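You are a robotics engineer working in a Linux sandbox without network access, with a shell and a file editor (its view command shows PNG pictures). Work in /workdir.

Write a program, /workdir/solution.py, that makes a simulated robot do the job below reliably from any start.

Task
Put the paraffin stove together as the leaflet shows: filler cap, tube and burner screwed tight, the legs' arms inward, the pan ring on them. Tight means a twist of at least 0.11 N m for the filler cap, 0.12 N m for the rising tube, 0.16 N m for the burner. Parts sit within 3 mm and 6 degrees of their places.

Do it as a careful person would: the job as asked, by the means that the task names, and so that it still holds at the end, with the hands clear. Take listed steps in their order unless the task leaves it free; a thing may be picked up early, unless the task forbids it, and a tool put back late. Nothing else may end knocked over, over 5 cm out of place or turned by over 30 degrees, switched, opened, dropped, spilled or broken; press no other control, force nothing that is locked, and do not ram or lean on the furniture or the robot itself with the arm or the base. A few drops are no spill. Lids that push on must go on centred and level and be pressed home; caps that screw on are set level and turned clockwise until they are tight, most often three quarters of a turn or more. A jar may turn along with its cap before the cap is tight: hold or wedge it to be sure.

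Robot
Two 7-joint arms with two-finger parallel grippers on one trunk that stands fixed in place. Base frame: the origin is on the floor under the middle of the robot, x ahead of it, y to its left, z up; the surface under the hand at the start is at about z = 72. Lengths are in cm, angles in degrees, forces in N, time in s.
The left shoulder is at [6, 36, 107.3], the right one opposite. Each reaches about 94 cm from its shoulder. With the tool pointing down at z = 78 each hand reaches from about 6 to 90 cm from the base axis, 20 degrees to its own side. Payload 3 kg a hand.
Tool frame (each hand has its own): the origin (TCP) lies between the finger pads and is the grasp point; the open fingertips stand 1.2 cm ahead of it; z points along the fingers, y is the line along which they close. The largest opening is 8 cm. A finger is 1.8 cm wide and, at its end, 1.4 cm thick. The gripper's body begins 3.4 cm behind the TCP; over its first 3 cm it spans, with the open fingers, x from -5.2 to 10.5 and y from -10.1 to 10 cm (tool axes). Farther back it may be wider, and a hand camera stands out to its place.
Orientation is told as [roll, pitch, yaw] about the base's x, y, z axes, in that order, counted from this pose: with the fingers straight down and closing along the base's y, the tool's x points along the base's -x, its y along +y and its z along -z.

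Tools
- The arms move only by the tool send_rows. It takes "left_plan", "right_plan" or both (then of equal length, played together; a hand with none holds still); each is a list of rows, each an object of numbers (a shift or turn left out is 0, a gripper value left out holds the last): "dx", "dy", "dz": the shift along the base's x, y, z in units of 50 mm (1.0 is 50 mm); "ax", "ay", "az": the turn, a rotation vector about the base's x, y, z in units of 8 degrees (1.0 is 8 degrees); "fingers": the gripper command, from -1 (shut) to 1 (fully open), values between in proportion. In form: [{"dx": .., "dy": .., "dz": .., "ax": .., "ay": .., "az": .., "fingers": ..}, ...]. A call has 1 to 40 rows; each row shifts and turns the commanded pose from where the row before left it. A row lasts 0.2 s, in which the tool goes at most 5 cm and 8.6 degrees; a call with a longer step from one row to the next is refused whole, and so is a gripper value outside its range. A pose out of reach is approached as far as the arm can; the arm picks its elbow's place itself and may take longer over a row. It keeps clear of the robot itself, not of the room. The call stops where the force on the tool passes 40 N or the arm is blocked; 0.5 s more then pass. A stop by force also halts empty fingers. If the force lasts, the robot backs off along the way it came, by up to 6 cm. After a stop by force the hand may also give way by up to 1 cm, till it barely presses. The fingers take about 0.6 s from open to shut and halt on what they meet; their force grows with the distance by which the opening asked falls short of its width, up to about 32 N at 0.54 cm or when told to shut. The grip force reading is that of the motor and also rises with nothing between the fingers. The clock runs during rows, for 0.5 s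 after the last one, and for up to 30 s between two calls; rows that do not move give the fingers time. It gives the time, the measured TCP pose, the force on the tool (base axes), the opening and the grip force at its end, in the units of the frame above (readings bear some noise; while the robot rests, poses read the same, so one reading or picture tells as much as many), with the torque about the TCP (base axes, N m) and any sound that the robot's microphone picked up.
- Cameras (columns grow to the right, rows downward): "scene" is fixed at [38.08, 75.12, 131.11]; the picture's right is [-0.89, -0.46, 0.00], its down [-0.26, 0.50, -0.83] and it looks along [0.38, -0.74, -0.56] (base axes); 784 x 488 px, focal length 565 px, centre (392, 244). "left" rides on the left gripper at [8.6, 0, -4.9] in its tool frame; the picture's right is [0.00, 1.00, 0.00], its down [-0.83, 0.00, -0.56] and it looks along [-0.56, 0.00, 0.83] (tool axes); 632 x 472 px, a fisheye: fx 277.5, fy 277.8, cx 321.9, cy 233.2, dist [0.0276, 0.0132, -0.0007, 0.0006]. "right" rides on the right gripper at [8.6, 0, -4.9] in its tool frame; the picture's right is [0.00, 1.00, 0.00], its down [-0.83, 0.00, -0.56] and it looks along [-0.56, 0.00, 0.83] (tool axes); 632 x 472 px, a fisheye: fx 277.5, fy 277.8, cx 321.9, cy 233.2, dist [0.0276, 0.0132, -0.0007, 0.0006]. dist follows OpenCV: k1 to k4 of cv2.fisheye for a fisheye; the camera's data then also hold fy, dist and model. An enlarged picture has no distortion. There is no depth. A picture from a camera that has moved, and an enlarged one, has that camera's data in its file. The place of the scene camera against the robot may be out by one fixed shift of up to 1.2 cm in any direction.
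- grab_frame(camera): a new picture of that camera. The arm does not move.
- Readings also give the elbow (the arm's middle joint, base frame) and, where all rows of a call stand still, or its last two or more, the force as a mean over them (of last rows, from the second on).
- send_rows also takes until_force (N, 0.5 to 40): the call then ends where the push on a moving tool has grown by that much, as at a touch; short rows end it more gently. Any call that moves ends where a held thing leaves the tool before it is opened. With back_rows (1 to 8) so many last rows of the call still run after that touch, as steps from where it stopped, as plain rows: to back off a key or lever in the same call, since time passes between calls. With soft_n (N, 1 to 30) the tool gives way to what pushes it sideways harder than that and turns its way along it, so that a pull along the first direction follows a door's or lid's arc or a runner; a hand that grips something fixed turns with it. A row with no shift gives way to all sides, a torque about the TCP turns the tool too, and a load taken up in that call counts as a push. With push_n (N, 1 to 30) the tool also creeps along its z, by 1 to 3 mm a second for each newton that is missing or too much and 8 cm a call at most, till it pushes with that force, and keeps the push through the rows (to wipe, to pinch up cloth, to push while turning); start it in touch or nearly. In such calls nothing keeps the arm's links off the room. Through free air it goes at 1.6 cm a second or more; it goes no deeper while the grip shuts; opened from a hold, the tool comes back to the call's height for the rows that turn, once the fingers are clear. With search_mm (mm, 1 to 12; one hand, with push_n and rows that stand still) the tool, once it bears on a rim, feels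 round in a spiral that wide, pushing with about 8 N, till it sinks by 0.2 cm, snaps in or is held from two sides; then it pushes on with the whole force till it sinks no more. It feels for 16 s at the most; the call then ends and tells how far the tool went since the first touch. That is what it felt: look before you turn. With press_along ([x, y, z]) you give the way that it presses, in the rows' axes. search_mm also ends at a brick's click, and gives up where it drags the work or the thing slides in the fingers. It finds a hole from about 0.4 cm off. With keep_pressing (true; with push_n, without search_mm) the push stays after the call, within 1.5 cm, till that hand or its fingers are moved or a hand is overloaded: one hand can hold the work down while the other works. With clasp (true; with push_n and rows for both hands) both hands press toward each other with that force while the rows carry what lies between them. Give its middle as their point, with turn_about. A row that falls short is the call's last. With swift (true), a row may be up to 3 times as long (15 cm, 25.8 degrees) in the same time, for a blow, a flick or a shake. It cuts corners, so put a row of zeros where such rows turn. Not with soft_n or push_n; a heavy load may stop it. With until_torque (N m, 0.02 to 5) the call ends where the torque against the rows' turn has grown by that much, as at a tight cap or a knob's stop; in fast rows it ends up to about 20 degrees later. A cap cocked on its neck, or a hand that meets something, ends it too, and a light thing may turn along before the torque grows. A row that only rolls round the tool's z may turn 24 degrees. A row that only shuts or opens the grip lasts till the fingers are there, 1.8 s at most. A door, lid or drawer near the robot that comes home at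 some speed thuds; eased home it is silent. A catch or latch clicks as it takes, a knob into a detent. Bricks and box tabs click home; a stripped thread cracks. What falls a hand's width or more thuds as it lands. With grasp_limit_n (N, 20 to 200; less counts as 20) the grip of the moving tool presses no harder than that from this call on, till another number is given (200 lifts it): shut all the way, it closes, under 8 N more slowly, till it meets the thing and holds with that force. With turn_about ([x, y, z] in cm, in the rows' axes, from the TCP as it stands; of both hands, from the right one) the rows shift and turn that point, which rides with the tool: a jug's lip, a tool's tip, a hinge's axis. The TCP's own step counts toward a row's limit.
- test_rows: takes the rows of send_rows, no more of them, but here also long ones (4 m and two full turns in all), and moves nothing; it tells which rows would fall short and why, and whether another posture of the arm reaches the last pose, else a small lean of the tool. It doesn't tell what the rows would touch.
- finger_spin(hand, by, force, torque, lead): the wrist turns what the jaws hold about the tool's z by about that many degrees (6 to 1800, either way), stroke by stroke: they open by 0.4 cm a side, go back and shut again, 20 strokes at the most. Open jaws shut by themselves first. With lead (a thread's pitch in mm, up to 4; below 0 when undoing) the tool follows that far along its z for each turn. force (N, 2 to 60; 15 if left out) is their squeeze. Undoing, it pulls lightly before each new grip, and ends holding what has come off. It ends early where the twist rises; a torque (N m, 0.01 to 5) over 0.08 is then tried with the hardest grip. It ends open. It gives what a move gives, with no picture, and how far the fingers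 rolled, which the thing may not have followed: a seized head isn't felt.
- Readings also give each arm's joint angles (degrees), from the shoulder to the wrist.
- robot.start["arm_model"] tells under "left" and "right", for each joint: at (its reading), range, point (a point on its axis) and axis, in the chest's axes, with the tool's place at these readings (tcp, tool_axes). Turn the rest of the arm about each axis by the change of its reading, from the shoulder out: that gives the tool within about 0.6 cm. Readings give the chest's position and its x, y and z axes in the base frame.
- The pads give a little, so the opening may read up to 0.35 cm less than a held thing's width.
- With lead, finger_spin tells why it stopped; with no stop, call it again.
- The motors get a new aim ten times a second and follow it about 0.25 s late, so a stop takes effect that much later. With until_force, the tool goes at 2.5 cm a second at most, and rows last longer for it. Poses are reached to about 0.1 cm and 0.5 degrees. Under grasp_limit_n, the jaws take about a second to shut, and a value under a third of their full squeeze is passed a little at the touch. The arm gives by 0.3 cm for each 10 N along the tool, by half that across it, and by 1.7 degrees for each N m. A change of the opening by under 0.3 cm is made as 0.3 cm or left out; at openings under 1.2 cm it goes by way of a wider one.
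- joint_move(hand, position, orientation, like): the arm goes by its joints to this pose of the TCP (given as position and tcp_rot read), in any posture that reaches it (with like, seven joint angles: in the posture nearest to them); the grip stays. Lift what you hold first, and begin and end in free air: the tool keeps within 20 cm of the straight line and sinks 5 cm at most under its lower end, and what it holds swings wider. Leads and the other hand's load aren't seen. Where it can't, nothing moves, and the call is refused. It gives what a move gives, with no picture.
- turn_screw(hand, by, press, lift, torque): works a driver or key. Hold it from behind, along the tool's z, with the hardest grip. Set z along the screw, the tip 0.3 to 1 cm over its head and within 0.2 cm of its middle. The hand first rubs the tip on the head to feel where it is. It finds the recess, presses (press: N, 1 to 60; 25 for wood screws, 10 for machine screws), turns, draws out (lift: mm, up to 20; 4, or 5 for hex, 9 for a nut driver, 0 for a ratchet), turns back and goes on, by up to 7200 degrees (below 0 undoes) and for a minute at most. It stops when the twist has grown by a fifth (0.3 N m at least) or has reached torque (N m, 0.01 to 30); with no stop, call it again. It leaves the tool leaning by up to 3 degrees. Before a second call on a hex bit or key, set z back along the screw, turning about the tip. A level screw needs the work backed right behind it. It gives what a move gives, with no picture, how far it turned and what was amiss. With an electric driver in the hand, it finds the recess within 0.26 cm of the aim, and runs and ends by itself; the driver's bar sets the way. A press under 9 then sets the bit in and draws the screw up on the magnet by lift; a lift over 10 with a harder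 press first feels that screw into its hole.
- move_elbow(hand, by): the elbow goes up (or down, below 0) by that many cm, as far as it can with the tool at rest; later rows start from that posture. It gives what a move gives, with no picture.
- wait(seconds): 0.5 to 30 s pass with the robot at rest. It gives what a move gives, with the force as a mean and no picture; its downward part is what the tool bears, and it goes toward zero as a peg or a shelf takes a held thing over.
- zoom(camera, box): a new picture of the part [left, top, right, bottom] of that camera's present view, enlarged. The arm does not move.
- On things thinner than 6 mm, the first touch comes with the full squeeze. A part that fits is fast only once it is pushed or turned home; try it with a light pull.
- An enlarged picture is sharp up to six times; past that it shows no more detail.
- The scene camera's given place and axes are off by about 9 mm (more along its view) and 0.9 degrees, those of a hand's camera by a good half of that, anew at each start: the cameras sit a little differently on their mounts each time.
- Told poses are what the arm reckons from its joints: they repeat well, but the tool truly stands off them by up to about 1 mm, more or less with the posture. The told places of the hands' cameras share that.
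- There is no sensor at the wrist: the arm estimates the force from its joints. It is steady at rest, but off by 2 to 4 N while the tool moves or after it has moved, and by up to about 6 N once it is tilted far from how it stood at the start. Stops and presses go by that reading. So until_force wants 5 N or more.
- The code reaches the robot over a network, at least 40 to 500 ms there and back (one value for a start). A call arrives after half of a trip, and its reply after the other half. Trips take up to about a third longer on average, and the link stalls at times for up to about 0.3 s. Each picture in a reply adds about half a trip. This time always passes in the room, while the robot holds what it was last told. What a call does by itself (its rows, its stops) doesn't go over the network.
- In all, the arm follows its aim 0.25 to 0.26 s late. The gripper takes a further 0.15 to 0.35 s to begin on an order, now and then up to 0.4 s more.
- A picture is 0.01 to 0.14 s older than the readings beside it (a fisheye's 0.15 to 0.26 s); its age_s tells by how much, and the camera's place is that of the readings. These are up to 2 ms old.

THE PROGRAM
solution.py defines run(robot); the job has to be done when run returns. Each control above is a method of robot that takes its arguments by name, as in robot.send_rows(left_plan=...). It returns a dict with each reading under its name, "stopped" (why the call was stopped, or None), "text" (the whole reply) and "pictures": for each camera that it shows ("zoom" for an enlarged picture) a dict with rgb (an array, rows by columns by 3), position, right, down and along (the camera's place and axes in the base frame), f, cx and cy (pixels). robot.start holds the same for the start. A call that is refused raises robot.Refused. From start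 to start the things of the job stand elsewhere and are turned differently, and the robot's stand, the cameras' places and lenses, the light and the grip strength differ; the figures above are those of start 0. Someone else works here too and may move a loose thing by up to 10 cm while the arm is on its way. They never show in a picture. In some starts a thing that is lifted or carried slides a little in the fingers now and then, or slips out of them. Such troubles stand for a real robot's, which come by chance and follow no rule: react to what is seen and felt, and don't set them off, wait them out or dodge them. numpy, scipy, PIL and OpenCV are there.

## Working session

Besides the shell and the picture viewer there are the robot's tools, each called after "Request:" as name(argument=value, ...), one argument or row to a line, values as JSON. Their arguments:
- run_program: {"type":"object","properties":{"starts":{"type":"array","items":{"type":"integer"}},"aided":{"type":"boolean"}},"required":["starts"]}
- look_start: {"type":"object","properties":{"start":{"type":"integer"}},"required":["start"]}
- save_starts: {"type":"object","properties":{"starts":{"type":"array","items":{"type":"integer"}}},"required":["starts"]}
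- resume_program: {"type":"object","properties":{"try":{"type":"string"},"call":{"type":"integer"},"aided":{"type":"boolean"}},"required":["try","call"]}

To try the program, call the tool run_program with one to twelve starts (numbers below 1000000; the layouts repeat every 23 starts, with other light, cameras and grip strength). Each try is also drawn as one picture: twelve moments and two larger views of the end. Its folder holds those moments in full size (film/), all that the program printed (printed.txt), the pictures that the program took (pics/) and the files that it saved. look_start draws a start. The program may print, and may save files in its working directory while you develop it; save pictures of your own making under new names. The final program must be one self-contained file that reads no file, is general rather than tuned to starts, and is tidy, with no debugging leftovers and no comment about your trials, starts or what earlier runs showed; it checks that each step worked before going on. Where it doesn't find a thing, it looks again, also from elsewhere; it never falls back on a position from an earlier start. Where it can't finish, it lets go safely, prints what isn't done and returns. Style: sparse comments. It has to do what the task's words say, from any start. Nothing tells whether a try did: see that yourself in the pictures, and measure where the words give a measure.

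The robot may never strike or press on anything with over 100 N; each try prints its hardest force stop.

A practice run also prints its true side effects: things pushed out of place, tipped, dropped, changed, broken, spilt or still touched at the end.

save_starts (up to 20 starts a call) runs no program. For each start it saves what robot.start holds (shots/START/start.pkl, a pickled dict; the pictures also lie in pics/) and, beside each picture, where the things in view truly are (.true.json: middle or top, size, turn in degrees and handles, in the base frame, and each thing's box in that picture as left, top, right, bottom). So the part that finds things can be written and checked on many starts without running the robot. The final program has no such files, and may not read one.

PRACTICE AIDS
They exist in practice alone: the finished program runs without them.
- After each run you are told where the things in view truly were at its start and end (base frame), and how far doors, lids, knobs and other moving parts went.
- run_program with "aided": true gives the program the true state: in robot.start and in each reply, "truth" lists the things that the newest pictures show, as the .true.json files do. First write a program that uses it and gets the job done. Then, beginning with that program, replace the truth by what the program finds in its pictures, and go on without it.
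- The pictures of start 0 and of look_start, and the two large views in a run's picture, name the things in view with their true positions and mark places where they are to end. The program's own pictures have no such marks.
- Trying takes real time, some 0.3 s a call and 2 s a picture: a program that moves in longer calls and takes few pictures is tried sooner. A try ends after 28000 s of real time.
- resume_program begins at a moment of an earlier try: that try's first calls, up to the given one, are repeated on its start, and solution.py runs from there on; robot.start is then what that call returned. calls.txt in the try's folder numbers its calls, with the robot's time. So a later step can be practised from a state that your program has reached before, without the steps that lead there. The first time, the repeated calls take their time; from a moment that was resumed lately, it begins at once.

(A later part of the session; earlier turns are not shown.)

```bash
cd /workdir/dev; cat p5_plan.py p6_bench.py
```

```text
# ---------------------------------------------------------------- choosing grips and ways

SCREWED = ("filler cap", "rising tube", "burner")
BITES = {"filler cap": (0.7, 2.13), "rising tube": (1.8, 2.13), "spirit cup": (0.7, 4.4), "burner": (3.0, 4.2),
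         "inner cap": (0.7, 2.5), "outer cap": (1.0, 3.6)}
STEEP = [10, -10, 0]
LEANING, SLANTED, CROSSWISE = ([tilt * way for tilt in tilts for way in (1, -1)] for tilts in (
    (18, 26, 31, 36), (42, 48, 52), (62, 69, 74, 90, 106, 111, 118, 132, 138, 159)))
TILTS = STEEP + LEANING + SLANTED + CROSSWISE + [180]
PAD_CORNERS = np.array([(x, 0, 1.25) for x in (-0.88, 0.88)])
BACK_OFF = 5.0
LET_GO = 0.9
SPIN_RADIUS = 12.6

Plan = collections.namedtuple("Plan", "cost side grip width start goal")


def holds(name):
    """Where the fingers may take a thing: a frame whose y is the closing line, the width there and a cost."""
    if name in SMALL:
        lengthwise = [pose(middle(name), LYING @ rot(EZ * turn)) for turn in (90, 270)]
        return [(pose((0, 0, BITES[name][0])), BITES[name][1], 0.0)] + [(T, 2 * T[2, 3], 1.5) for T in lengthwise]
    if name == "pan ring":
        return [(flat(0, 5.6, 0.4, turn), 1.41, 0.0) for turn in (0, 180)]
    if name == "tank":
        return ([(S @ flat(out, 0, 2.8, turn), 1.1, out) for S in SOCKETS for out in (0.28, 0.8) for turn in (0, 180)]
                + [(flat(*FILLER_AT, z, turn), 2.2, 4.0) for z in (7.75, 8.05) for turn in range(0, 360, 30)])
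    across_arm = [(-1.45, 15.25, 3.9, 0), (-1.45, 15.6, 3.9, 1.5)]
    across_shaft = [(0, z, 1, 3 + abs(z - 9) / 6) for z in (3, 5.5, 8, 10.5, 12.9)]
    return [(flat(x, 0, z, turn), width, cost) for turn in (90, 270) for x, z, width, cost in across_arm + across_shaft]


def spins(name, T):
    """The poses that the thing can't be told from, as far as their y is level."""
    if name not in SMALL and name != "pan ring":
        return [T]
    if abs(T[2, 2]) < 0.99:
        return [T @ flat(0, 0, 0, heading(T[2, :2]) + a) for a in (0, 180)]
    return [T @ flat(0, 0, 0, a) for a in range(0, 360, 30 if PROFILES[name][0] == 12 else 15)]


def skews(name, T):
    """The poses into which closing fingers turn the lying tube, if they come down askew."""
    turns = (20, -20) if name == "rising tube" and abs(T[2, 2]) < 0.5 else ()
    return [S for turn in turns for S in spins(name, turned(T, apply(T, middle(name)), EZ * turn))]


def hand_boxes(opening, swept=0.0):
    boxes = [((-3.2, -10.3, -11), (3.2, 10.3, -3.4)), ((0, -2.4, -9.2), (11.3, 2.4, -3.9)),
             ((-5.4, -3, -9), (0, 3, -4.3)), ((-5, -5, -25), (5, 5, -9))]
    finger = (1.1, 1.0, 2.7, -3.4, -1.8), (1.0, 0.7, 2.1, -1.8, -0.6), (0.88, 0, 1.45, -0.6, 1.25)
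    for x, near, far, back, tip in finger:
        boxes += [((-x, opening / 2 + near, back), (x, opening / 2 + far, tip)),
                  ((-x, -opening / 2 - far, back), (x, -opening / 2 - near, tip))]
    return np.array(boxes) - [(0, 0, swept), (0, 0, 0)]


def fingertips(opening):
    across = [side * (opening / 2 + y) for side in (1, -1) for y in (0.6, 1.3)]
    return np.array(list(itertools.product((-0.8, 0, 0.8), across, (0, 1.2))))


def box_gaps(T, boxes, cloud):
    local = np.float32(apply(inv(T), cloud))
    local = local[((local > boxes[:, 0].min(0) - 3) & (local < boxes[:, 1].max(0) + 3)).all(1), None]
    outside = np.maximum(np.maximum(np.float32(boxes[:, 0]) - local, local - np.float32(boxes[:, 1])), 0)
    return np.sqrt((outside * outside).sum(-1).min(0, initial=9.0))


class Room:
    """The table and a cloud of points on all that a hand must keep clear of."""

    def __init__(self, cloud):
        self.cloud, self.tree = cloud, cKDTree(cloud)
        self.roof = cKDTree(cloud[cloud[:, 2] > TABLE + 4.1, :2])

    def overhangs(self, P):
        """Whether something juts out over points near the table, so that lifting them would hook it."""
        return self.roof.query(P[P[:, 2] < TABLE + 1.8, :2])[0].min(initial=9.0) < 0.3

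    def gaps(self, side, T, boxes):
        """Clearance of the forearm and of each of the hand's boxes, from the things and from the table."""
        joint = T[:3, 3] - 20.7 * T[:3, 2]
        length, way = wrist(side, T[:3, 3], T[:3, 2])
        across = np.cross(way, T[:3, 2])
        joint = joint + 8.8 * way
        rise = 0.5 * np.sqrt(max(0.0, 1 - (length / FULL_REACH) ** 2))
        forearm = unit(unit(SHOULDERS[side] - joint) + EZ * rise)
        balls = np.array([joint + a * forearm + b * across for a in (0, 8, 16, 24) for b in (-4, 4)])
        things = np.r_[self.tree.query(balls)[0].min() - 6, box_gaps(T, boxes, self.cloud)]
        lowest = apply(T, boxes.mean(1))[:, 2] - (boxes[:, 1] - boxes[:, 0]) / 2 @ abs(T[2, :3])
        return things, np.r_[balls[:, 2].min() - 6, lowest] - TABLE

    def cost(self, side, T, boxes):
        """How awkward a pose is for the arm; infinite where it can't be taken."""
        (length, way), back = wrist(side, T[:3, 3], T[:3, 2]), SHOULDERS[side] - T[:3, 3]
        low, high = ROLL_RANGE[side]
        spare, play = FULL_REACH - length, min(roll_of(side, T) - low, high - roll_of(side, T))
        wrist_flips = angle(back, -T[:3, 2]) < 8 or way[:2] @ unit(back[:2]) < 0.3
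        if spare < 0.5 or play < 0 or wrist_flips:
            return np.inf
        things, table = self.gaps(side, T, boxes)
        if min(things[:5].min(), table[:5].min()) < 0.5 or min(things.min(), table.min()) < 0.08:
            return np.inf
        near = np.r_[np.minimum(things, table)[:5] / 2.5, things[5:] / 0.8]
        crowding = 2 * (np.clip(1 - near, 0, 1) ** 2).sum()
        stretch = 2 * max(0, 1 - spare / 6) ** 2 + max(0, 1.5 - spare)
        roll = max(0, 1 - play / 50) ** 2 + abs(roll_of(side, T)) / 400
        return crowding + stretch + roll + (angle(T[:3, 2], -EZ) / 45) ** 2


def raised(name, grip, T):
    """The grip, moved up just enough for the fingertips to clear what the thing rests on in the pose T."""
    floor = max(TABLE, apply(T, MESHES[name].V)[:, 2].min())
    height = apply(T @ grip, PAD_CORNERS)[:, 2].min() - floor
    return shifted(grip, T[2, :3] * max(0.0, (0.17 if name in SMALL else 0.12) - height))


def plans(name, T, goals, room, tilts=TILTS, riders=()):
    """The ways to take a thing at T and put it at one of the goals, best first."""
    if name != "tank" and room.overhangs(apply(T, MESHES[name].cloud)):
        return []
    found, own = [], np.concatenate([MESHES[name].cloud, *riders])
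    square, askew, ends = spins(name, T), skews(name, T), [S for goal in goals for S in spins(name, goal)]
    flattest = 0.4 if T[2, 2] < -0.7 else 0.55
    for (hold, width, extra), tilt in itertools.product(holds(name), tilts):
        grip = hold @ pose(R=rot(EY * tilt) @ DOWN)
        starts = square if extra else square + askew
        from_above = [[S for S in poses if (S @ grip)[2, 2] < -flattest] for poses in (starts, ends)]
        if not all(from_above):
            continue
        for poses in from_above:
            grip = raised(name, grip, poses[0])
        if box_gaps(grip, hand_boxes(width + 0.7, BACK_OFF), own).min() < 0.12:
            continue
        taking, leaving = hand_boxes(width + 1.4, BACK_OFF), hand_boxes(width + LET_GO, BACK_OFF)
        uncovered = [S for S in from_above[0] if not room.overhangs(apply(S @ grip, fingertips(width)))]
        for side in SHOULDERS:
            picks = [(room.cost(side, S @ grip, taking) + angle(S[:3, 2], T[:3, 2]) / 7, S) for S in uncovered]
            picks = [p for p in picks if p[0] < np.inf]
            places = [(room.cost(side, S @ grip, leaving), S) for S in from_above[1]] if picks else []
            pairs = [(a + b + abs(roll_of(side, A @ grip) - roll_of(side, B @ grip)) / 300, A, B)
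                     for a, A in sorted(picks, key=first)[:4] for b, B in sorted(places, key=first)[:4] if b < np.inf]
            found += [Plan(cost + extra + 0.5 * bool(tilt % 90), side, grip, width, A, B)
                      for cost, A, B in sorted(pairs, key=first)[:2]]
    return sorted(found, key=first)


def strain(side, P):
    """By how much an arm with its fingers straight down would reach past its easy range at the points P."""
    return np.maximum(norm(P[..., :2] - SHOULDERS[side][:2], axis=-1) - 73, 0)


def view_pose(point, distance, elevation, azimuth):
    """The tool's pose from which its camera looks straight at a point."""
    R = rot(EZ * azimuth) @ rot(EY * (elevation - 55.8)) @ DOWN
    return pose(np.array(point) - R @ (distance * np.array([-0.562, 0, 0.827]) + (8.6, 0, -4.9)), R)


# ---------------------------------------------------------------- what is known of the table

THINGS = ("tank", "holder") + ORDER
PARKED = {"left": pose((40, 40, 104), DOWN), "right": pose((40, -40, 104), DOWN)}
OUTLOOKS = [[(76, 33, 74, 0), (76, 3, 74, -12), (76, -28, 74, 0)],
            [(72, 44, 70, 20), (72, 18, 66, -25), (72, -12, 66, 25), (72, -38, 70, -20)],
            [(80, 26, 62, 25), (66, 26, 84, 0), (66, 0, 84, -20), (80, -4, 62, 30), (66, -24, 84, 0)]]
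SURE = collections.defaultdict(lambda: 0.6, {"tank": 0.52, "holder": 0.5, "pan ring": 0.5})
THREAD = {"filler cap": 0.45, "rising tube": 0.5, "burner": 0.5}


class Trouble(Exception):
    """A step didn't go as planned; it may be tried again."""


def extent(name):
    return min(norm(MESHES[name].V - middle(name), axis=1).max(), 8.5)


def aligned(name, goal, T):
    """The goal, turned about its axis to match T where the thing is round."""
    M = inv(goal) @ T
    return goal if name in LEGS else goal @ flat(0, 0, 0, heading((M[0, 0] + M[1, 1], M[1, 0] - M[0, 1])))


def alike(name, A, B):
    """Whether a thing takes up the same space at two poses, each of which may be None."""
    if A is B or A is None or B is None:
        return A is B
    return cKDTree(apply(A, MESHES[name].cloud)).query(apply(B, MESHES[name].cloud))[0].max() < 0.8


def in_place(name, T, goal):
    off = inv(goal) @ T
    if name in LEGS:
        return norm(off[:2, 3]) < 0.55 and abs(off[2, 3]) < 0.35 and norm(rotvec(off)) < 12
    return norm(off[:2, 3]) < 0.22 and abs(off[2, 3]) < 0.22 and angle(off[:3, 2], EZ) < 6


def fit_either_way(name, T, view, spread, blockers, search):
    """Fits a thing; a small part that lies side-on to the camera is also tried end for end."""
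    T, score = fit(MESHES[name], T, [view], spread, blockers, search)
    if name not in SMALL or abs(T[2, 2]) > 0.5 or abs(unit(view.eye - T[:3, 3]) @ T[:3, 2]) > 0.42:
        return T, score
    rival = fit(MESHES[name], turned(T, apply(T, middle(name)), EZ * 180), [view], spread, blockers, search)
    return rival if rival[1] > score + 0.04 else (T, score)


def fit_on_dome(name, tank, view, blockers):
    """The best fit of a small part among the poses in which it could rest on top of the tank."""
    found, posts, mesh = [(None, 0.0)], np.array([(0, 0), FILLER_AT]), MESHES[name]
    ways = [R for turns in postures(name, name != "burner")[:2] for R in turns[::3]]
    for radius, count in ((2.5, 10), (4.0, 16)):
        for turn, R in itertools.product(np.arange(count) * 360 / count, ways):
            slope = tank @ flat(0, 0, DOME_TOP, turn) @ pose(R=rot(EY * 3.7))
            guess = slope @ shifted(resting(name, R, radius, 0), -EZ * TABLE)
            T, score = fit(mesh, guess, [view], (0.5, 0.5, 0.04, 2, 2, 8), blockers, 0.8)
            gaps = norm(apply(inv(tank) @ T, middle(name))[:2] - posts, axis=1)
            shown, whole = (len(mesh.edge_points(T, view, hiding)[0]) for hiding in (blockers, ()))
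            if gaps.min() > 1.9 and gaps[0] < 5.2 and abs(T[2, 3] - guess[2, 3]) < 0.3 and shown > 0.7 * whole:
                found.append((T, score))
    return max(found, key=second)


def fit_standing_leg(T, views, blockers):
    """Fits a leg that stands in a slot, where it may lean a few degrees any way."""
    mesh, pivot, ticks = MESHES[LEGS[0]], apply(T, (0, 0, 1.3)), np.arange(-4.5, 4.6, 0.25)
    leans = np.array(list(itertools.product(ticks, ticks[6:-6], [0]))) @ T[:3, :3].T
    probe = Probe(mesh.near(LEG_TOP, 5), T, views[0], 0, blockers)
    if len(probe.P) < 12:
        return T, 0.0
    uv = views[0].project(pivot + (probe.P - pivot) @ rot(-leans))
    width = max(1.0, 0.04 * views[0].scale(apply(T, LEG_TOP)))
    step = norm(views[0].sample(uv + width * probe.normal) - views[0].sample(uv - width * probe.normal), axis=-1)
    match = (step ** 2 / (step ** 2 + 150)).mean(1).reshape(len(ticks), -1)
    peaks = np.flatnonzero(match == ndimage.maximum_filter(match, 3))
    guesses = [turned(T, pivot, leans[k]) for k in sorted(peaks, key=lambda k: -match.flat[k])[:5]]
    return best_fit(mesh, guesses, views, (0.1, 0.1, 0.06, 1, 1, 2), blockers)


class Bench:
    def __init__(self, robot):
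        readings = dict(robot.start)
        self.arms = {side: Arm(robot, side, readings) for side in SHOULDERS}
        self.loose, self.mounted, self.held, self.propped = {}, {}, None, None
        self.bare = np.zeros(GRID.shape[:2], bool)
        self.leaflet = 0.0, flat(GRID[-1, 0, 0], 0, TABLE)
        self.lost_at, self.upset, self.rounds = [], set(), 0
        self.recent = collections.deque(maxlen=21)

    def poses(self):
        known = dict(self.loose)
        if "tank" in known:
            known.update({name: known["tank"] @ T for name, T in self.mounted.items()})
        return known

    def missing(self):
        return [name for name in THINGS if name not in self.loose and name not in self.mounted
                and not (self.held and self.held.name == name)]

    def forget(self, name):
        for leg in LEGS:
            if name == "holder" and self.in_holder(leg):
                del self.loose[leg]
        if name in self.loose:
            self.lost_at.append(self.loose.pop(name)[:2, 3])

    def lose(self, name, T):
        """Notes that a part may have fallen from the pose T."""
        self.upset.add(name)
        self.lost_at.append(T[:2, 3])

    def in_holder(self, name):
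        return name in LEGS and name in self.loose and "holder" in self.loose and self.loose[name][2, 2] > 0.95 and any(
            norm(apply(self.loose["holder"], S[:3, 3]) - self.loose[name][:3, 3]) < 1 for S in SLOTS)

    def free_slots(self):
        slots = [self.loose["holder"] @ S for S in SLOTS if "holder" in self.loose]
        feet = [self.loose[leg][:3, 3] for leg in LEGS if leg in self.loose]
        return [S for S in slots if all(norm(S[:3, 3] - foot) > 1.5 for foot in feet)]

    def slot_poses(self):
        return [S @ flat(0, 0, 0, turn) for S in self.free_slots() for turn in (0, 180)]

    def seats(self, name):
        tank = self.loose["tank"]
        if name not in LEGS:
            return [tank @ pose(SEATS[name])]
        return [tank @ S for S in SOCKETS
                if all(norm((S - self.mounted[leg])[:2, 3]) > 2 for leg in LEGS if leg in self.mounted)]

    def resting_seats(self, name):
        """Where a part comes to rest when it is set on the stove."""
        return [shifted(S, EZ * THREAD.get(name, 0)) for S in self.seats(name)]

    def room(self, *without):
        board = np.array([(0.55 * h, y, h) for h in range(0, 28) for y in range(-70, 50)], float)
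        return Room(np.concatenate([apply(self.leaflet[1], board)] + [
            apply(T, MESHES[name].cloud) for name, T in self.poses().items() if name not in without]))

    def blockers(self, arm, name, table=True):
        faces = [arm.blockers()]
        if self.held and self.held.name != name:
            faces.append(MESHES[self.held.name].faces_at(self.held.T))
        return faces + [MESHES[other].faces_at(T) for other, T in self.poses().items() if table and other != name]

    def region(self):
        """The cells of the grid where the stove's things may be."""
        return (GRID[..., 1] > -52) & ((apply(inv(self.leaflet[1]), GRID)[..., 0] < -1.5) | (self.leaflet[0] < 0.3))

    def margin(self):
        """For each cell of the grid, how far it lies inside the usable part of the table."""
        labels, _ = ndimage.label(ndimage.binary_opening(self.bare, iterations=3))
        top = np.argwhere(labels == np.bincount(labels[labels > 0]).argmax())
        inside = cv2.fillConvexPoly(np.zeros(labels.shape, np.uint8), cv2.convexHull(np.int32(top[:, ::-1])), 1) > 0
        return ndimage.distance_transform_edt(inside & self.region()) * CELL

    # moving about

    def way(self, arm, goal, opening, lowest):
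        """Two corners that take the hand up, across and down to the goal, as low as is safe."""
        room, boxes, start = self.room(), hand_boxes(opening), arm.aim
        base = max(start[2, 3], goal[2, 3], lowest)
        for level in base + np.arange(0, 25, 1.5):
            A, B = (shifted(T, EZ * (level - T[2, 3])) for T in (start, goal))
            if all(self.passes(room, arm, T, boxes) for T in arm.between(A, B, 1.5, 10)):
                return A, B
        raise Trouble("there is no clear way")

    def passes(self, room, arm, T, boxes):
        if min(gaps.min() for gaps in room.gaps(arm.side, T, boxes)) < 0.9:
            return False
        if not self.held or self.held.arm is not arm:
            return True
        load = apply(T @ self.held.H, MESHES[self.held.name].cloud[::3])
        return load[:, 2].min() > TABLE + 0.9 and room.tree.query(load, distance_upper_bound=1.0)[0].min() > 0.9

    def park(self, arm):
        if norm(arm.aim[:3, 3] - PARKED[arm.side][:3, 3]) > 2:
            self.move(arm, PARKED[arm.side], 8, TABLE + 24)

    def make_room(self, arm):
        self.park(next(other for other in self.arms.values() if other is not arm))

    def reaches(self, arm, *targets):
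        self.make_room(arm)
        return arm.can_reach(*targets)

    def travel(self, arm, goal, opening=None, lowest=0.0):
        self.make_room(arm)
        self.move(arm, goal, opening, lowest)

    def move(self, arm, goal, opening, lowest):
        arm.restore_elbow()
        A, B = self.way(arm, goal, max(arm.opening, opening or 0), lowest)
        stopped = arm.go(A, step=2.5) if norm(A - arm.aim) > 0.1 else None
        C = shifted(goal, EZ * (np.clip(TABLE + 21, goal[2, 3], B[2, 3]) - goal[2, 3]))
        stopped = stopped or arm.go(B, C, opening=opening, step=3)
        stopped = stopped or (arm.go(goal, step=1.5, until_force=15) if C[2, 3] > goal[2, 3] + 0.01 else None)
        off = inv(goal) @ arm.T
        if stopped or norm(off[:3, 3]) > 0.8 or norm(rotvec(off)) > 3:
            self.lost_at.append(arm.T[:2, 3])
            raise Trouble(stopped or f"the {arm.side} hand fell short")

    # looking

    def face(self, arm, point, distance, elevation, azimuth):
        """Turns the hand's camera on a point, from lower down if the arm can't reach. False if that fails, too."""
        outlooks = [view_pose(point, distance, lower, azimuth) for lower in range(elevation, 40, -3)]
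        outlooks = [T for T in outlooks if wrist(arm.side, T[:3, 3], T[:3, 2])[0] < 69]
        if outlooks:
            self.travel(arm, outlooks[0], None if self.held else 8, TABLE + 24)
        return bool(outlooks)

    def inspect(self, arm, name, T, spread, search=0.6):
        """Looks closely at a thing near the pose T; returns its pose and how well that matches."""
        blockers = self.blockers(arm, name)
        if name in LEGS and T[2, 2] > 0.95:
            return fit_standing_leg(T, [arm.look(apply(T, LEG_TOP), 3.8), arm.look(apply(T, (0, 0, 4.5)), 3)], blockers)
        view = arm.look(apply(T, middle(name)), extent(name) + 0.4 + search)
        return fit(MESHES[name], T, [view], spread, blockers, search)

    def survey(self, wanted=THINGS):
        """Looks where things were lost, then all over the table from ever new places. True if all were found."""
        def absent():
            return [name for name in self.missing() if name in wanted]

        self.recent.clear()
        for place in self.lost_at[-3:]:
            for elevation, azimuth in ((77, 0), (62, 35), (62, -35)):
                if absent():
                    self.scan(place, elevation, azimuth)
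        self.lost_at.clear()
        for _ in OUTLOOKS:
            if not absent():
                break
            for x, y, elevation, azimuth in OUTLOOKS[self.rounds % len(OUTLOOKS)]:
                if absent() or not self.rounds:
                    self.scan((x, y), elevation, azimuth)
            self.rounds += 1
            self.upset.update(absent())
        return not absent()

    def scan(self, place, elevation=74, azimuth=0, arm=None):
        """Checks the known things in a wide picture and looks for the others. Tells whether anything has changed."""
        point = np.array([*np.clip(place, (66, -40), (80, 44)), TABLE])
        arm = self.held.arm if self.held else arm or self.arms["left" if point[1] > -2 else "right"]
        if not self.face(arm, point, 42, elevation, azimuth):
            return False
        seen, before = Overview(arm.look(point, 26), np.concatenate(self.blockers(arm, None, False))), dict(self.loose)
        self.bare |= seen.bare_table()
        if self.leaflet[0] < 0.6:
            self.leaflet = max(self.leaflet, seen.leaflet_foot(), key=first)
        seen.cover(self.poses())
        for name, T in before.items():
            on_table = apply(T, MESHES[name].V)[:, 2].min() < TABLE + 0.5 and name != self.propped
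            if name in self.loose and on_table and seen.share_seen(name, T) > (0.5 if name == "tank" else 0.7):
                rating, _, there = seen.refit(name, T)
                if rating < 0.22 or norm(apply(there, middle(name)) - apply(T, middle(name))) > 0.45:
                    self.forget(name)
        for group in (["tank"], ["holder"], ["pan ring"], SMALL, LEGS):
            seen.cover(self.poses())
            self.identify(arm, seen, [name for name in group if name in self.missing()])
            if group == ["holder"]:
                self.check_slots(arm, seen)
                self.check_stove(seen)
                self.check_seats(arm, seen)
        if self.missing():
            self.recent.append((seen.view.picture, seen.view.T, seen.fingers))
        else:
            self.lost_at.clear()
        return not all(alike(name, self.loose.get(name), before.get(name)) for name in THINGS)

    def overviews(self):
        """The wide pictures of the last survey."""
        for picture, T, fingers in self.recent:
            seen = Overview(View(picture, T), fingers)
            seen.cover(self.poses())
            yield seen

    def identify(self, arm, seen, names):
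        names = names[:1] if names and names[0] in LEGS else names
        guesses = [g for name in names for g in seen.guesses(name, name in self.upset, self.region()) if g[0] > 0.25]
        guesses.sort(key=first, reverse=True)
        while guesses:
            centre = apply(guesses[0][2], middle(guesses[0][1]))
            close = [norm((apply(T, middle(name)) - centre)[:2]) < 2.5 for _, name, T in guesses]
            rivals = list(itertools.compress(guesses, close))[:8]
            if names == ["tank"]:
                rivals = [(0, "tank", rivals[0][2] @ flat(0, 0, 0, turn)) for turn in (0, 120, 240)]
            view, rated = arm.look(centre, max(extent(name) for _, name, _ in rivals) + 1.2), []
            for _, name, T in rivals:
                tilt = 0 if abs(T[2, 2]) > 0.9 or name in LEGS else 3
                riders = [MESHES[part].faces_at(T @ S) for part, S in self.mounted.items() if name == "tank"]
                spread = 0.3, 0.3, 0.02 + tilt / 50, tilt, tilt, 8
                T, score = fit_either_way(name, T, view, spread, seen.blockers(name) + riders, 0.4)
                rated.append((score * (1 + seen.contrast(name, T)), score, name, T))
            _, score, name, T = max(rated, key=first)
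            if score > SURE[name]:
                self.loose[name] = way_up(name, T, view)
                seen.cover(self.poses())
            guesses = [g for g, c in zip(guesses, close) if not c and g[1] not in self.loose]

    def check_slots(self, arm, seen):
        """Looks for missing legs in the holder."""
        for S in self.free_slots():
            names = [name for name in LEGS if name in self.missing()]
            if names and seen.view.inside(seen.view.project(apply(S, LEG_TOP)), 30):
                view = arm.look(apply(S, middle(names[0])), 8.5)
                T, score = max((fit_standing_leg(S @ flat(0, 0, 0, turn), [view], seen.blockers(names[0]))
                                for turn in (0, 180)), key=second)
                if score > SURE[names[0]] and not seen.lacks(names[0], T, 0):
                    self.loose[names[0]] = T
                    seen.cover(self.poses())

    def check_stove(self, seen):
        """Notes the parts that have come off the stove."""
        if "tank" in self.loose and seen.share_seen("tank", self.loose["tank"]) > 0.5:
            for name, T in self.poses().items():
                if name in self.mounted and name in TINTS and seen.lacks(name, T, 0.7):
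                    del self.mounted[name]
                    self.lose(name, T)

    def check_seats(self, arm, seen):
        """Looks whether the part that was lost has come to sit on the stove."""
        due = next((name for name in ORDER if name not in self.mounted), None)
        for name in LEGS if due in LEGS else [due]:
            for seat in self.resting_seats(name) if name in self.upset and "tank" in self.loose else ():
                if name in self.missing() and seen.view.inside(seen.view.project(seat[:3, 3]), 60):
                    self.find_on(arm, name, seat, "tank", 0.72)

    def find_on(self, arm, name, seat, base, sure):
        """Looks for a part at a seat and notes how it sits there; False if it isn't seen."""
        T, score = self.inspect(arm, name, seat, (0.15, 0.15, 0.06, 2, 2, 6 if name in SCREWED[:2] else 0), 0.4)
        if score >= sure and base == "tank" and in_place(name, T, seat):
            self.mounted[name] = inv(self.loose["tank"]) @ (T if name in LEGS else aligned(name, seat, T))
        elif score >= sure:
            self.loose[name] = T
        return score >= sure
```

```bash
cd /workdir/dev; cat p7_hands.py
```

```text
# ---------------------------------------------------------------- taking and placing

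ENTRY = {"filler cap": 0.45, "rising tube": 0.5, "spirit cup": 1.3, "burner": 0.5, "inner cap": 0.8, "outer cap": 1.3,
         "pan ring": 0.8, **dict.fromkeys(LEGS, 3.0)}
RECEIVER = {"spirit cup": "rising tube", "burner": "rising tube", "inner cap": "burner", "outer cap": "burner"}
LEG_HOIST = 16.5
NUDGES = ((0, 0), (0, 0), (0.16, 0), (-0.16, 0), (0, 0.14), (0, -0.14))


class Held:
    """A thing in a hand. H is its pose in the tool's frame; base is what it goes on, or None for the table."""

    def __init__(self, arm, name, T, goal=None, base=None):
        self.arm, self.name, self.H, self.width = arm, name, inv(arm.T) @ T, arm.opening
        self.goal, self.base, self.tries, self.lifted = goal, base, 0, False

    @property
    def T(self):
        return self.arm.T @ self.H


def slips(name, H, up):
    """Poses into which a thing may have slid or sagged from the pose H in the fingers."""
    if name == "pan ring":
        pivot = min(apply(H, MESHES[name].cloud), key=norm)
        return [turned(H, pivot, unit(np.cross(up, H[:3, 3])) * sag + EY * turn)
                for sag in range(-3, 19, 3) for turn in (0, 6, -6, 12, -12)]
    drops = (0, 0.6, 1.2, 1.8) if name in LEGS else (0, 0.5)
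    turns = (0, 5, -5, 12, -12) if name in LEGS else (0, 7, -7, 15, -15, 25, -25)
    return [turned(shifted(H, -up * drop), np.zeros(3), EY * turn) for drop in drops for turn in turns]


def fit_held_leg(H, views, blockers):
    """Fits a leg in the fingers. Its foot is taken to be the first clear edge on the way down its middle."""
    mesh, view = MESHES[LEGS[0]], views[0]
    H = fit(mesh.near(LEG_TOP, 13), H, views, (0.03, 0.08, 0.03, 1.5, 0.1, 1), blockers)[0]
    H = max((fit(mesh.near(LEG_TOP, 3), H @ pose(EZ * up), views[1:], (0.3, 0.02, 0.3, 0, 1, 0), blockers, search)
             for up, search in ((0, 0), (0, 0.4), (0.35, 0), (-0.35, 0))), key=second)[0]
    x, y, _ = apply(inv(H), view.eye)
    face = np.array([0.5 * np.sign(x), 0, 0] if abs(x) > abs(y) else [0, 0.2 * np.sign(y), 0])
    line = apply(H, face + np.outer(np.arange(4, -4, -0.02), EZ))
    colour = view.sample(view.project(line[:, None] + np.outer((-0.07, 0, 0.07), EY))).mean(1)
    colour = np.log(colour + 8)
    colour = ndimage.gaussian_filter1d(colour - 0.7 * colour.mean(1, keepdims=True), 1, axis=0)
    slope = norm(colour[4:] - colour[:-4], axis=1)
    ends = np.flatnonzero((slope > 0.11) & (slope == ndimage.maximum_filter1d(slope, 9)))
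    if len(ends):
        foot, ray = apply(H, face), unit(line[ends[0] + 2] - view.eye)
        seen = view.eye + np.outer(np.arange(5, 35, 0.01), ray)
        H = swung(H, np.zeros(3), foot, seen[abs(norm(seen, axis=1) - norm(foot)).argmin()])
    return fit(mesh, H, views, (0.03, 0.05, 0.03, 1, 0.1, 1), blockers)


class Hands(Bench):
    def __init__(self, robot):
        super().__init__(robot)
        self.tried_picks = []

    def choose(self, name, goals, tilts=TILTS):
        def cost(plan):
            tried = sum(norm(plan.start @ plan.grip - pick) < 0.8 for pick in self.tried_picks)
            aloft = shifted(plan.goal @ plan.grip, EZ * LEG_HOIST)
            stretched = name in LEGS and wrist(plan.side, aloft[:3, 3], aloft[:3, 2])[0] > FULL_REACH - 0.5
            return plan.cost + 2 * tried + 2 * stretched

        return self.first_reachable(sorted(plans(name, self.loose[name], goals, self.room(name), tilts), key=cost))

    def first_reachable(self, options):
        for plan in options[:14]:
            arm, pick, place = self.arms[plan.side], plan.start @ plan.grip, plan.goal @ plan.grip
            level = max(pick[2, 3], place[2, 3]) + 5
            if self.reaches(arm, shifted(pick, -BACK_OFF * pick[:3, 2]), pick,
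                            *(shifted(T, EZ * (level - T[2, 3])) for T in (pick, place)), place):
                return plan
        return None

    def take(self, name, plan, base=None):
        """Grips the thing as planned; False if anything turns out to have been moved."""
        arm, pick = self.arms[plan.side], plan.start @ plan.grip
        if self.scan(apply(plan.start, middle(name))[:2], arm=arm) or self.missing():
            return False
        self.tried_picks.append(pick)
        self.travel(arm, shifted(pick, -BACK_OFF * pick[:3, 2]), min(plan.width + 1.6, 8), TABLE + 22)
        T, score = self.locate(arm, name, self.loose[name], pick[:3, 3])
        T = min(spins(name, T) + skews(name, T), key=lambda S: norm(rotvec(inv(S) @ plan.start)))
        if score < SURE[name] or norm(apply(T, plan.grip[:3, 3]) - pick[:3, 3]) > 1.0:
            self.forget(name)
            return False
        self.loose[name] = T
        pick = T @ raised(name, plan.grip, T)
        stopped = (arm.go(shifted(pick, -2.5 * pick[:3, 2]), step=1.5, until_force=12)
                   or arm.go(pick, step=0.4, until_force=10))
        if stopped and norm(arm.T[:3, 3] - pick[:3, 3]) > 0.25:
            self.withdraw(arm)
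            self.forget(name)
            raise Trouble(f"the fingers met something beside the {name}")
        if not stopped:
            arm.settle(pick)
        if name in LEGS and T[2, 2] < 0.5:
            arm.go(shifted(arm.aim, -0.4 * EZ), step=0.1, until_force=6)
            arm.go(shifted(arm.aim, 0.05 * EZ))
        arm.grip(0, grasp_limit_n=200)
        if not -0.4 < arm.opening - plan.width < 0.25:
            self.release(arm)
            self.forget(name)
            raise Trouble(f"the fingers missed the {name}")
        self.tried_picks.clear()
        self.held = Held(arm, name, T, plan.goal, base)
        self.held.H[1, 3] -= apply(self.held.H, plan.grip[:3, 3])[1]
        if name != "tank":
            del self.loose[name]
        return True

    def locate(self, arm, name, T, spot):
        """The exact pose of a loose thing, seen from just above the spot where it is to be gripped."""
        if name == "tank":
            view = arm.look((spot + T[:3, 3]) / 2 + EZ, 7)
            return fit(MESHES[name], T, [view], (0.3, 0.3, 0.06, 0, 0, 2), self.blockers(arm, name), 0.5)
        if name in LEGS and T[2, 2] < 0.95:
            return fit(MESHES[name], T, [arm.look(spot, 7)], (0.3, 0.3, 0.04, 0, 0, 2), self.blockers(arm, name), 0.5)
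        tilt = 0 if abs(T[2, 2]) > 0.999 else 3
        return self.inspect(arm, name, T, (0.4, 0.4, 0.06, tilt, tilt, 6 if tilt or name in SCREWED[:2] else 0))

    def withdraw(self, arm):
        arm.go(shifted(arm.aim, -BACK_OFF * arm.aim[:3, 2]), step=1.5)

    def release(self, arm):
        arm.grip(min(arm.opening + LET_GO, 8))
        if self.held and self.held.arm is arm:
            self.held = None
        self.withdraw(arm)

    def free_fingers(self):
        """Opens a hand that was left gripping something that it isn't carrying."""
        for arm in self.arms.values():
            if arm.opening > 0.2 and arm.squeeze > 10 and not (self.held and self.held.arm is arm):
                self.release(arm)

    def check_hold(self):
        held = self.held
        if held and (held.arm.opening < held.width - min(0.7, held.width / 2) or held.arm.squeeze < 5):
            self.held = None
            self.lose(held.name, held.T)
            raise Trouble(f"the {held.name} slipped out of the fingers")

    def measure(self):
        """Sees how the held thing sits in the fingers."""
        self.check_hold()
        held, arm, name = self.held, self.held.arm, self.held.name
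        mesh, to_tool = MESHES[name], inv(arm.T)
        blockers = [apply(to_tool, faces) for faces in self.blockers(arm, name)]

        def views(*balls):
            return [View(arm.look(apply(held.T, point), radius).picture, arm.mount) for point, radius in balls]

        def refit(H, spread, search):
            return fit_held_leg(H, seen, blockers) if name in LEGS else fit(mesh, H, seen, spread, blockers, search)

        seen = views(((0, 0, 1.5), 3.5), (LEG_TOP, 3.8)) if name in LEGS else views((middle(name), extent(name) + 0.8))
        H, score = refit(held.H, (0.15, 0.08, 0.12, 1, 2, 1), 0.3)
        if score < (0.88 if name in LEGS else 0.78):
            H, score = max([(H, score + 0.02)] + [refit(S, (0.3, 0.1, 0.3, 3, 4, 3), 0.5 * (name != "pan ring"))
                                                  for S in slips(name, held.H, to_tool[:3, 2])], key=second)
        if score < SURE[name]:
            held.tries += len(NUDGES) // 2
            raise Trouble(f"the {name} can't be made out in the fingers")
        held.H = H

    def sight(self, arm, goal, base, part=None):
        """Looks at the spot that takes a part; returns the goal as it is seen now, or None if its base has gone."""
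        for name, radius in ((part or base, 3.2), (base, 9)):
            T, spot = self.poses()[name], goal[:3, 3] + EZ * (2.3 if goal[2, 3] < TABLE + 4 else -0.5)
            if radius > 5:
                spot = apply(T, middle(name))
            found, score = fit(MESHES[name].near(apply(inv(T), spot), radius + 0.5), T, [arm.look(spot, radius + 0.5)],
                               (0.3, 0.3, 0.06, 0, 0, 0.3 if radius < 5 else 1.5), self.blockers(arm, name), 0.45)
            if score > (0.55 if radius < 5 else 0.45):
                change = found @ inv(T)
                self.loose[base] = change @ self.loose[base]
                return change @ goal
        self.forget(base)
        return None

    def lift(self):
        """Raises the gripped thing. A leg is first set upright, so that it doesn't jam in its slot."""
        held, arm, T = self.held, self.held.arm, self.held.T
        start, height, slot = arm.aim, 4 if held.name == "pan ring" else 1.5, None
        if held.name in LEGS and T[2, 2] > 0.95:
            slot = next((S for S in self.free_slots() if norm((S - T)[:3, 3]) < 1), None)
            pivot = apply(T, (0, 0, 1.3))
            start, height = swung(start, pivot, pivot + T[:3, 2], pivot + EZ), 3.6
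        stopped = arm.go(start, shifted(start, EZ * height), step=0.5)
        if stopped or (slot is not None and self.sight(arm, slot, "holder") is None):
            self.check_hold()
            arm.go(start, step=0.2, until_force=6)
            self.release(arm)
            self.lose(held.name, held.T)
            raise Trouble(f"the {held.name} didn't come away cleanly")
        held.lifted = True
        if held.name == "pan ring":
            self.measure()

    def carry(self, goal, height):
        self.travel(self.held.arm, shifted(goal, EZ * height) @ inv(self.held.H))

    def lower(self, goal):
        """Lowers the held thing straight onto the goal; returns by how much it stays above it."""
        held, arm, gap = self.held, self.held.arm, np.inf
        for limit in (6, 8, 10):
            stopped = arm.go(shifted(arm.aim, -EZ * (held.T[2, 3] - goal[2, 3] + 0.15)), step=0.12, until_force=limit)
            self.check_hold()
            before, gap = gap, held.T[2, 3] - goal[2, 3]
            if not stopped or gap < 0.1 or gap > before - 0.05:
                break
        return gap

    def suitable(self, goals):
        """The pose, of those that are as good as the goals, that suits the present grip best."""
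        held, room = self.held, self.room()
        arm, boxes, rated = held.arm, hand_boxes(held.width + LET_GO, BACK_OFF), []
        for goal in goals:
            if held.name not in LEGS and abs(goal[2, 2]) > 0.99:
                choices = spins(held.name, aligned(held.name, goal, held.T))
            else:
                choices = spins(held.name, goal)
            for S in choices:
                tool = shifted(S, EZ * 0.15) @ inv(held.H)
                change = norm(rotvec(inv(held.goal) @ S)) / 30 + norm((held.goal - S)[:3, 3]) / 5
                rated.append((room.cost(arm.side, tool, boxes) + change, S, tool))
        for cost, S, tool in sorted(rated, key=first)[:6]:
            if cost < np.inf and arm.can_reach(shifted(tool, EZ * 5), tool):
                return S
        return None

    def set_down(self, goal):
        name, arm = self.held.name, self.held.arm
        self.carry(goal, 1.2)
        self.measure()
        goal = aligned(name, goal, self.held.T)
        arm.go(shifted(goal, EZ * 0.5) @ inv(self.held.H), step=0.5, turn=4)
        self.lower(goal)
        T = pose((*self.held.T[:2, 3], goal[2, 3]), goal[:3, :3])
        self.release(arm)
        self.loose[name], score = self.locate(arm, name, T, T[:3, 3])
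        if score < SURE[name]:
            self.forget(name)

    def insert(self, goal):
        held, arm, name, base = self.held, self.held.arm, self.held.name, self.held.base
        self.carry(goal, ENTRY[name] + 1.5)
        goal = self.sight(arm, goal, base, RECEIVER.get(name))
        if goal is None:
            raise Trouble(f"the {base} isn't where it was")
        planned = goal @ inv(held.H)
        self.measure()
        goal = aligned(name, goal, held.T)
        if norm(rotvec(inv(planned) @ goal @ inv(held.H))) > 8:
            raise Trouble(f"the {name} has turned in the fingers")
        across = unit(arm.T[:3, 1] * (1, 1, 0))
        nudge = np.array(NUDGES[(held.tries - 1) % len(NUDGES)]) @ [np.cross(across, EZ), across]
        above = shifted(goal, nudge + EZ * (ENTRY[name] + 0.4)) @ inv(held.H)
        arm.go(shifted(above, EZ * 0.6), above, step=0.4, turn=3)
        arm.settle(above)
        gap = self.lower(goal)
        if gap > (0.7 if name in LEGS else 0.25):
            arm.go(shifted(above, EZ), step=0.6)
            raise Trouble(f"the {name} didn't go home")
        self.release(arm)
        if not self.find_on(arm, name, goal, base, SURE[name] - 0.05):
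            self.lose(name, goal)
            raise Trouble(f"the {name} isn't where it was put")

    def deliver(self):
        """Tries once to put the held thing where it is to go; after many tries, puts it aside."""
        held = self.held
        held.tries += 1
        if not held.lifted:
            self.lift()
        if self.lost_at and not self.missing():
            self.scan(self.lost_at.pop())
        if not self.survey([held.base or "tank"]):
            raise Trouble(f"the {held.base or 'tank'} isn't found")
        if held.base == "tank":
            goals = self.resting_seats(held.name)
        elif held.base == "holder":
            goals = self.slot_poses()
        elif held.tries == 1:
            goals = [held.goal]
        else:
            turns = [R for posture in postures(held.name, True) for R in posture[::2]]
            goals = [resting(held.name, R, *spot) for spot in self.spots(held.name, held.T) for R in turns]
        goal = self.suitable(goals) if held.tries <= len(NUDGES) + 1 else None
        if goal is not None:
            held.goal = goal
            return self.insert(goal) if held.base else self.set_down(goal)
        if held.base is None and held.tries > 1:
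            return self.abandon()
        held.base, held.tries = "holder" if held.name in LEGS and held.base == "tank" else None, 1

    def spots(self, name, here, shun=None):
        """Free places on the table for a thing, the handiest first."""
        P, radius = GRID[::4, ::4], min(extent(name), 6.5)
        others = np.concatenate([apply(T, MESHES[other].cloud) for other, T in self.poses().items() if other != name]
                                + ([] if shun is None else [shun]))
        gap = cKDTree(others[:, :2]).query(P[..., :2])[0]
        tall = cKDTree(others[others[:, 2] > TABLE + 4.5, :2]).query(P[..., :2])[0]
        reach = np.minimum(*(strain(side, P) + strain(side, self.loose["tank"][:3, 3]) for side in SHOULDERS))
        crowding = np.maximum(5.5 + radius - gap, 0) + np.maximum(11.5 - tall, 0) / 4
        cost = norm(P - here[:3, 3], axis=-1) / 10 + reach + crowding
        cost[(gap < radius + 2.5) | (self.margin()[::4, ::4] < radius + 3)] = np.inf
        for _ in range(6):
            best = np.unravel_index(cost.argmin(), cost.shape)
            if cost[best] < np.inf:
                yield P[best][:2]
            cost[norm(P - P[best], axis=-1) < 5] = np.inf

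    def stopovers(self, name, shun):
        """Resting poses from which a thing can be put in its place, with their bases, the best first."""
        room, seats, here, rated = self.room(name), self.resting_seats(name), self.loose[name], []
        fallen, side = here[2, 2] < 0.7, rot(EX * 90 * np.sign(here[2, 1])) if name in LEGS else LYING
        turns = [rot(EZ * turn) @ side for turn in range(0, 360, 30) if abs(here[2, 2]) < 0.7]
        if name in LEGS:
            for S in self.slot_poses():
                onward = plans(name, S, seats, room)
                if onward or fallen:
                    rated.append((onward[0].cost - 20 if onward else -10, S, "holder"))
            seats = seats + self.slot_poses()
        elif here[2, 2] < -0.7:
            return self.tumbles(name, shun)
        elif name != "rising tube" or not fallen:
            turns.append(np.eye(3))
        for (rank, spot), R in itertools.product(enumerate(self.spots(name, here, shun)), turns):
            T = resting(name, R, *spot)
            onward = plans(name, T, seats, room, STEEP if R[2, 2] > 0.7 else SLANTED)
            if onward or shun is not None:
                rated.append((rank / 2 + (onward[0].cost if onward else 30), T, None))
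        return sorted(rated, key=first)[:30]

    def tumbles(self, name, shun):
        """For a part that is upside down: poses just over the table from which it falls on its side or base."""
        room, here, rated = self.room(name), self.loose[name], []
        for rank, spot in enumerate(self.spots(name, here, shun)):
            rated.append((30 + rank, resting(name, UPSIDE_DOWN, *spot), None))
            goals = [flat(*spot, TABLE + 3.9, turn) @ pose(R=rot(EY * 95)) @ pose(-middle(name))
                     for turn in range(0, 360, 20)]
            rated += [(rank / 2 + plan.cost, plan.goal, None) for plan in plans(name, here, goals, room)[:3]]
        return sorted(rated, key=first)

    def shift(self, name, shun=None):
        """Starts to put a thing where, and how, it is easier to take. False if there is no way to."""
        here = self.loose[name]
        for _, T, base in self.stopovers(name, shun) if plans(name, here, [here], self.room(name)) else ():
            plan = self.choose(name, [T])
            if plan:
                self.take(name, plan, base)
                return True
        return False

    def put_down_here(self):
        if self.held:
            held, arm = self.held, self.held.arm
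            arm.go(shifted(arm.aim, -EZ * (arm.aim[2, 3] - TABLE)), step=0.3, until_force=7)
            arm.grip(min(arm.opening + 1.5, 8))
            self.release(arm)
            self.lose(held.name, held.T)

    def abandon(self):
        """Lowers the held thing, however it hangs, onto a free place."""
        held, room, boxes = self.held, self.room(), hand_boxes(self.held.width + 1.5)
        goals = [resting(held.name, rot(EZ * turn) @ held.T[:3, :3], *spot)
                 for spot in self.spots(held.name, held.T) for turn in range(0, 360, 30)]
        for height in (2, 4, 7, 10):
            costs = [room.cost(held.arm.side, shifted(goal, EZ * height) @ inv(held.H), boxes) for goal in goals]
            if min(costs, default=np.inf) < np.inf:
                self.carry(goals[np.argmin(costs)], height)
                break
        self.put_down_here()

    def lay_flat(self, name, T):
        """Pinches a part that leans at about the pose T and lets it settle elsewhere; False if it can't be got at."""
        tipped = [R @ rot(EZ * 20) for R in postures(name, True)[0][::8]]
        goals = [shifted(resting(name, R, *spot), 1.5 * EZ) for spot in self.spots(name, T) for R in tipped]
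        plan = self.first_reachable([p for p in plans(name, T, goals, self.room()) if name not in LEGS or p.width < 2])
        if not plan:
            return False
        arm, pick = self.arms[plan.side], plan.start @ plan.grip
        self.travel(arm, shifted(pick, -BACK_OFF * pick[:3, 2]), plan.width + 1.8, TABLE + 22)
        if arm.go(shifted(pick, pick[:3, 2]), step=0.25, until_force=7):
            arm.go(shifted(arm.aim, -0.15 * pick[:3, 2]))
        arm.grip(0, grasp_limit_n=200)
        self.held = Held(arm, name, plan.start)
        try:
            if arm.opening < 0.1 or arm.go(shifted(arm.aim, 4 * EZ), step=0.4, until_force=10):
                raise Trouble(f"the {name} couldn't be lifted")
            self.carry(plan.goal, 3)
        finally:
            self.put_down_here()
        return True
```

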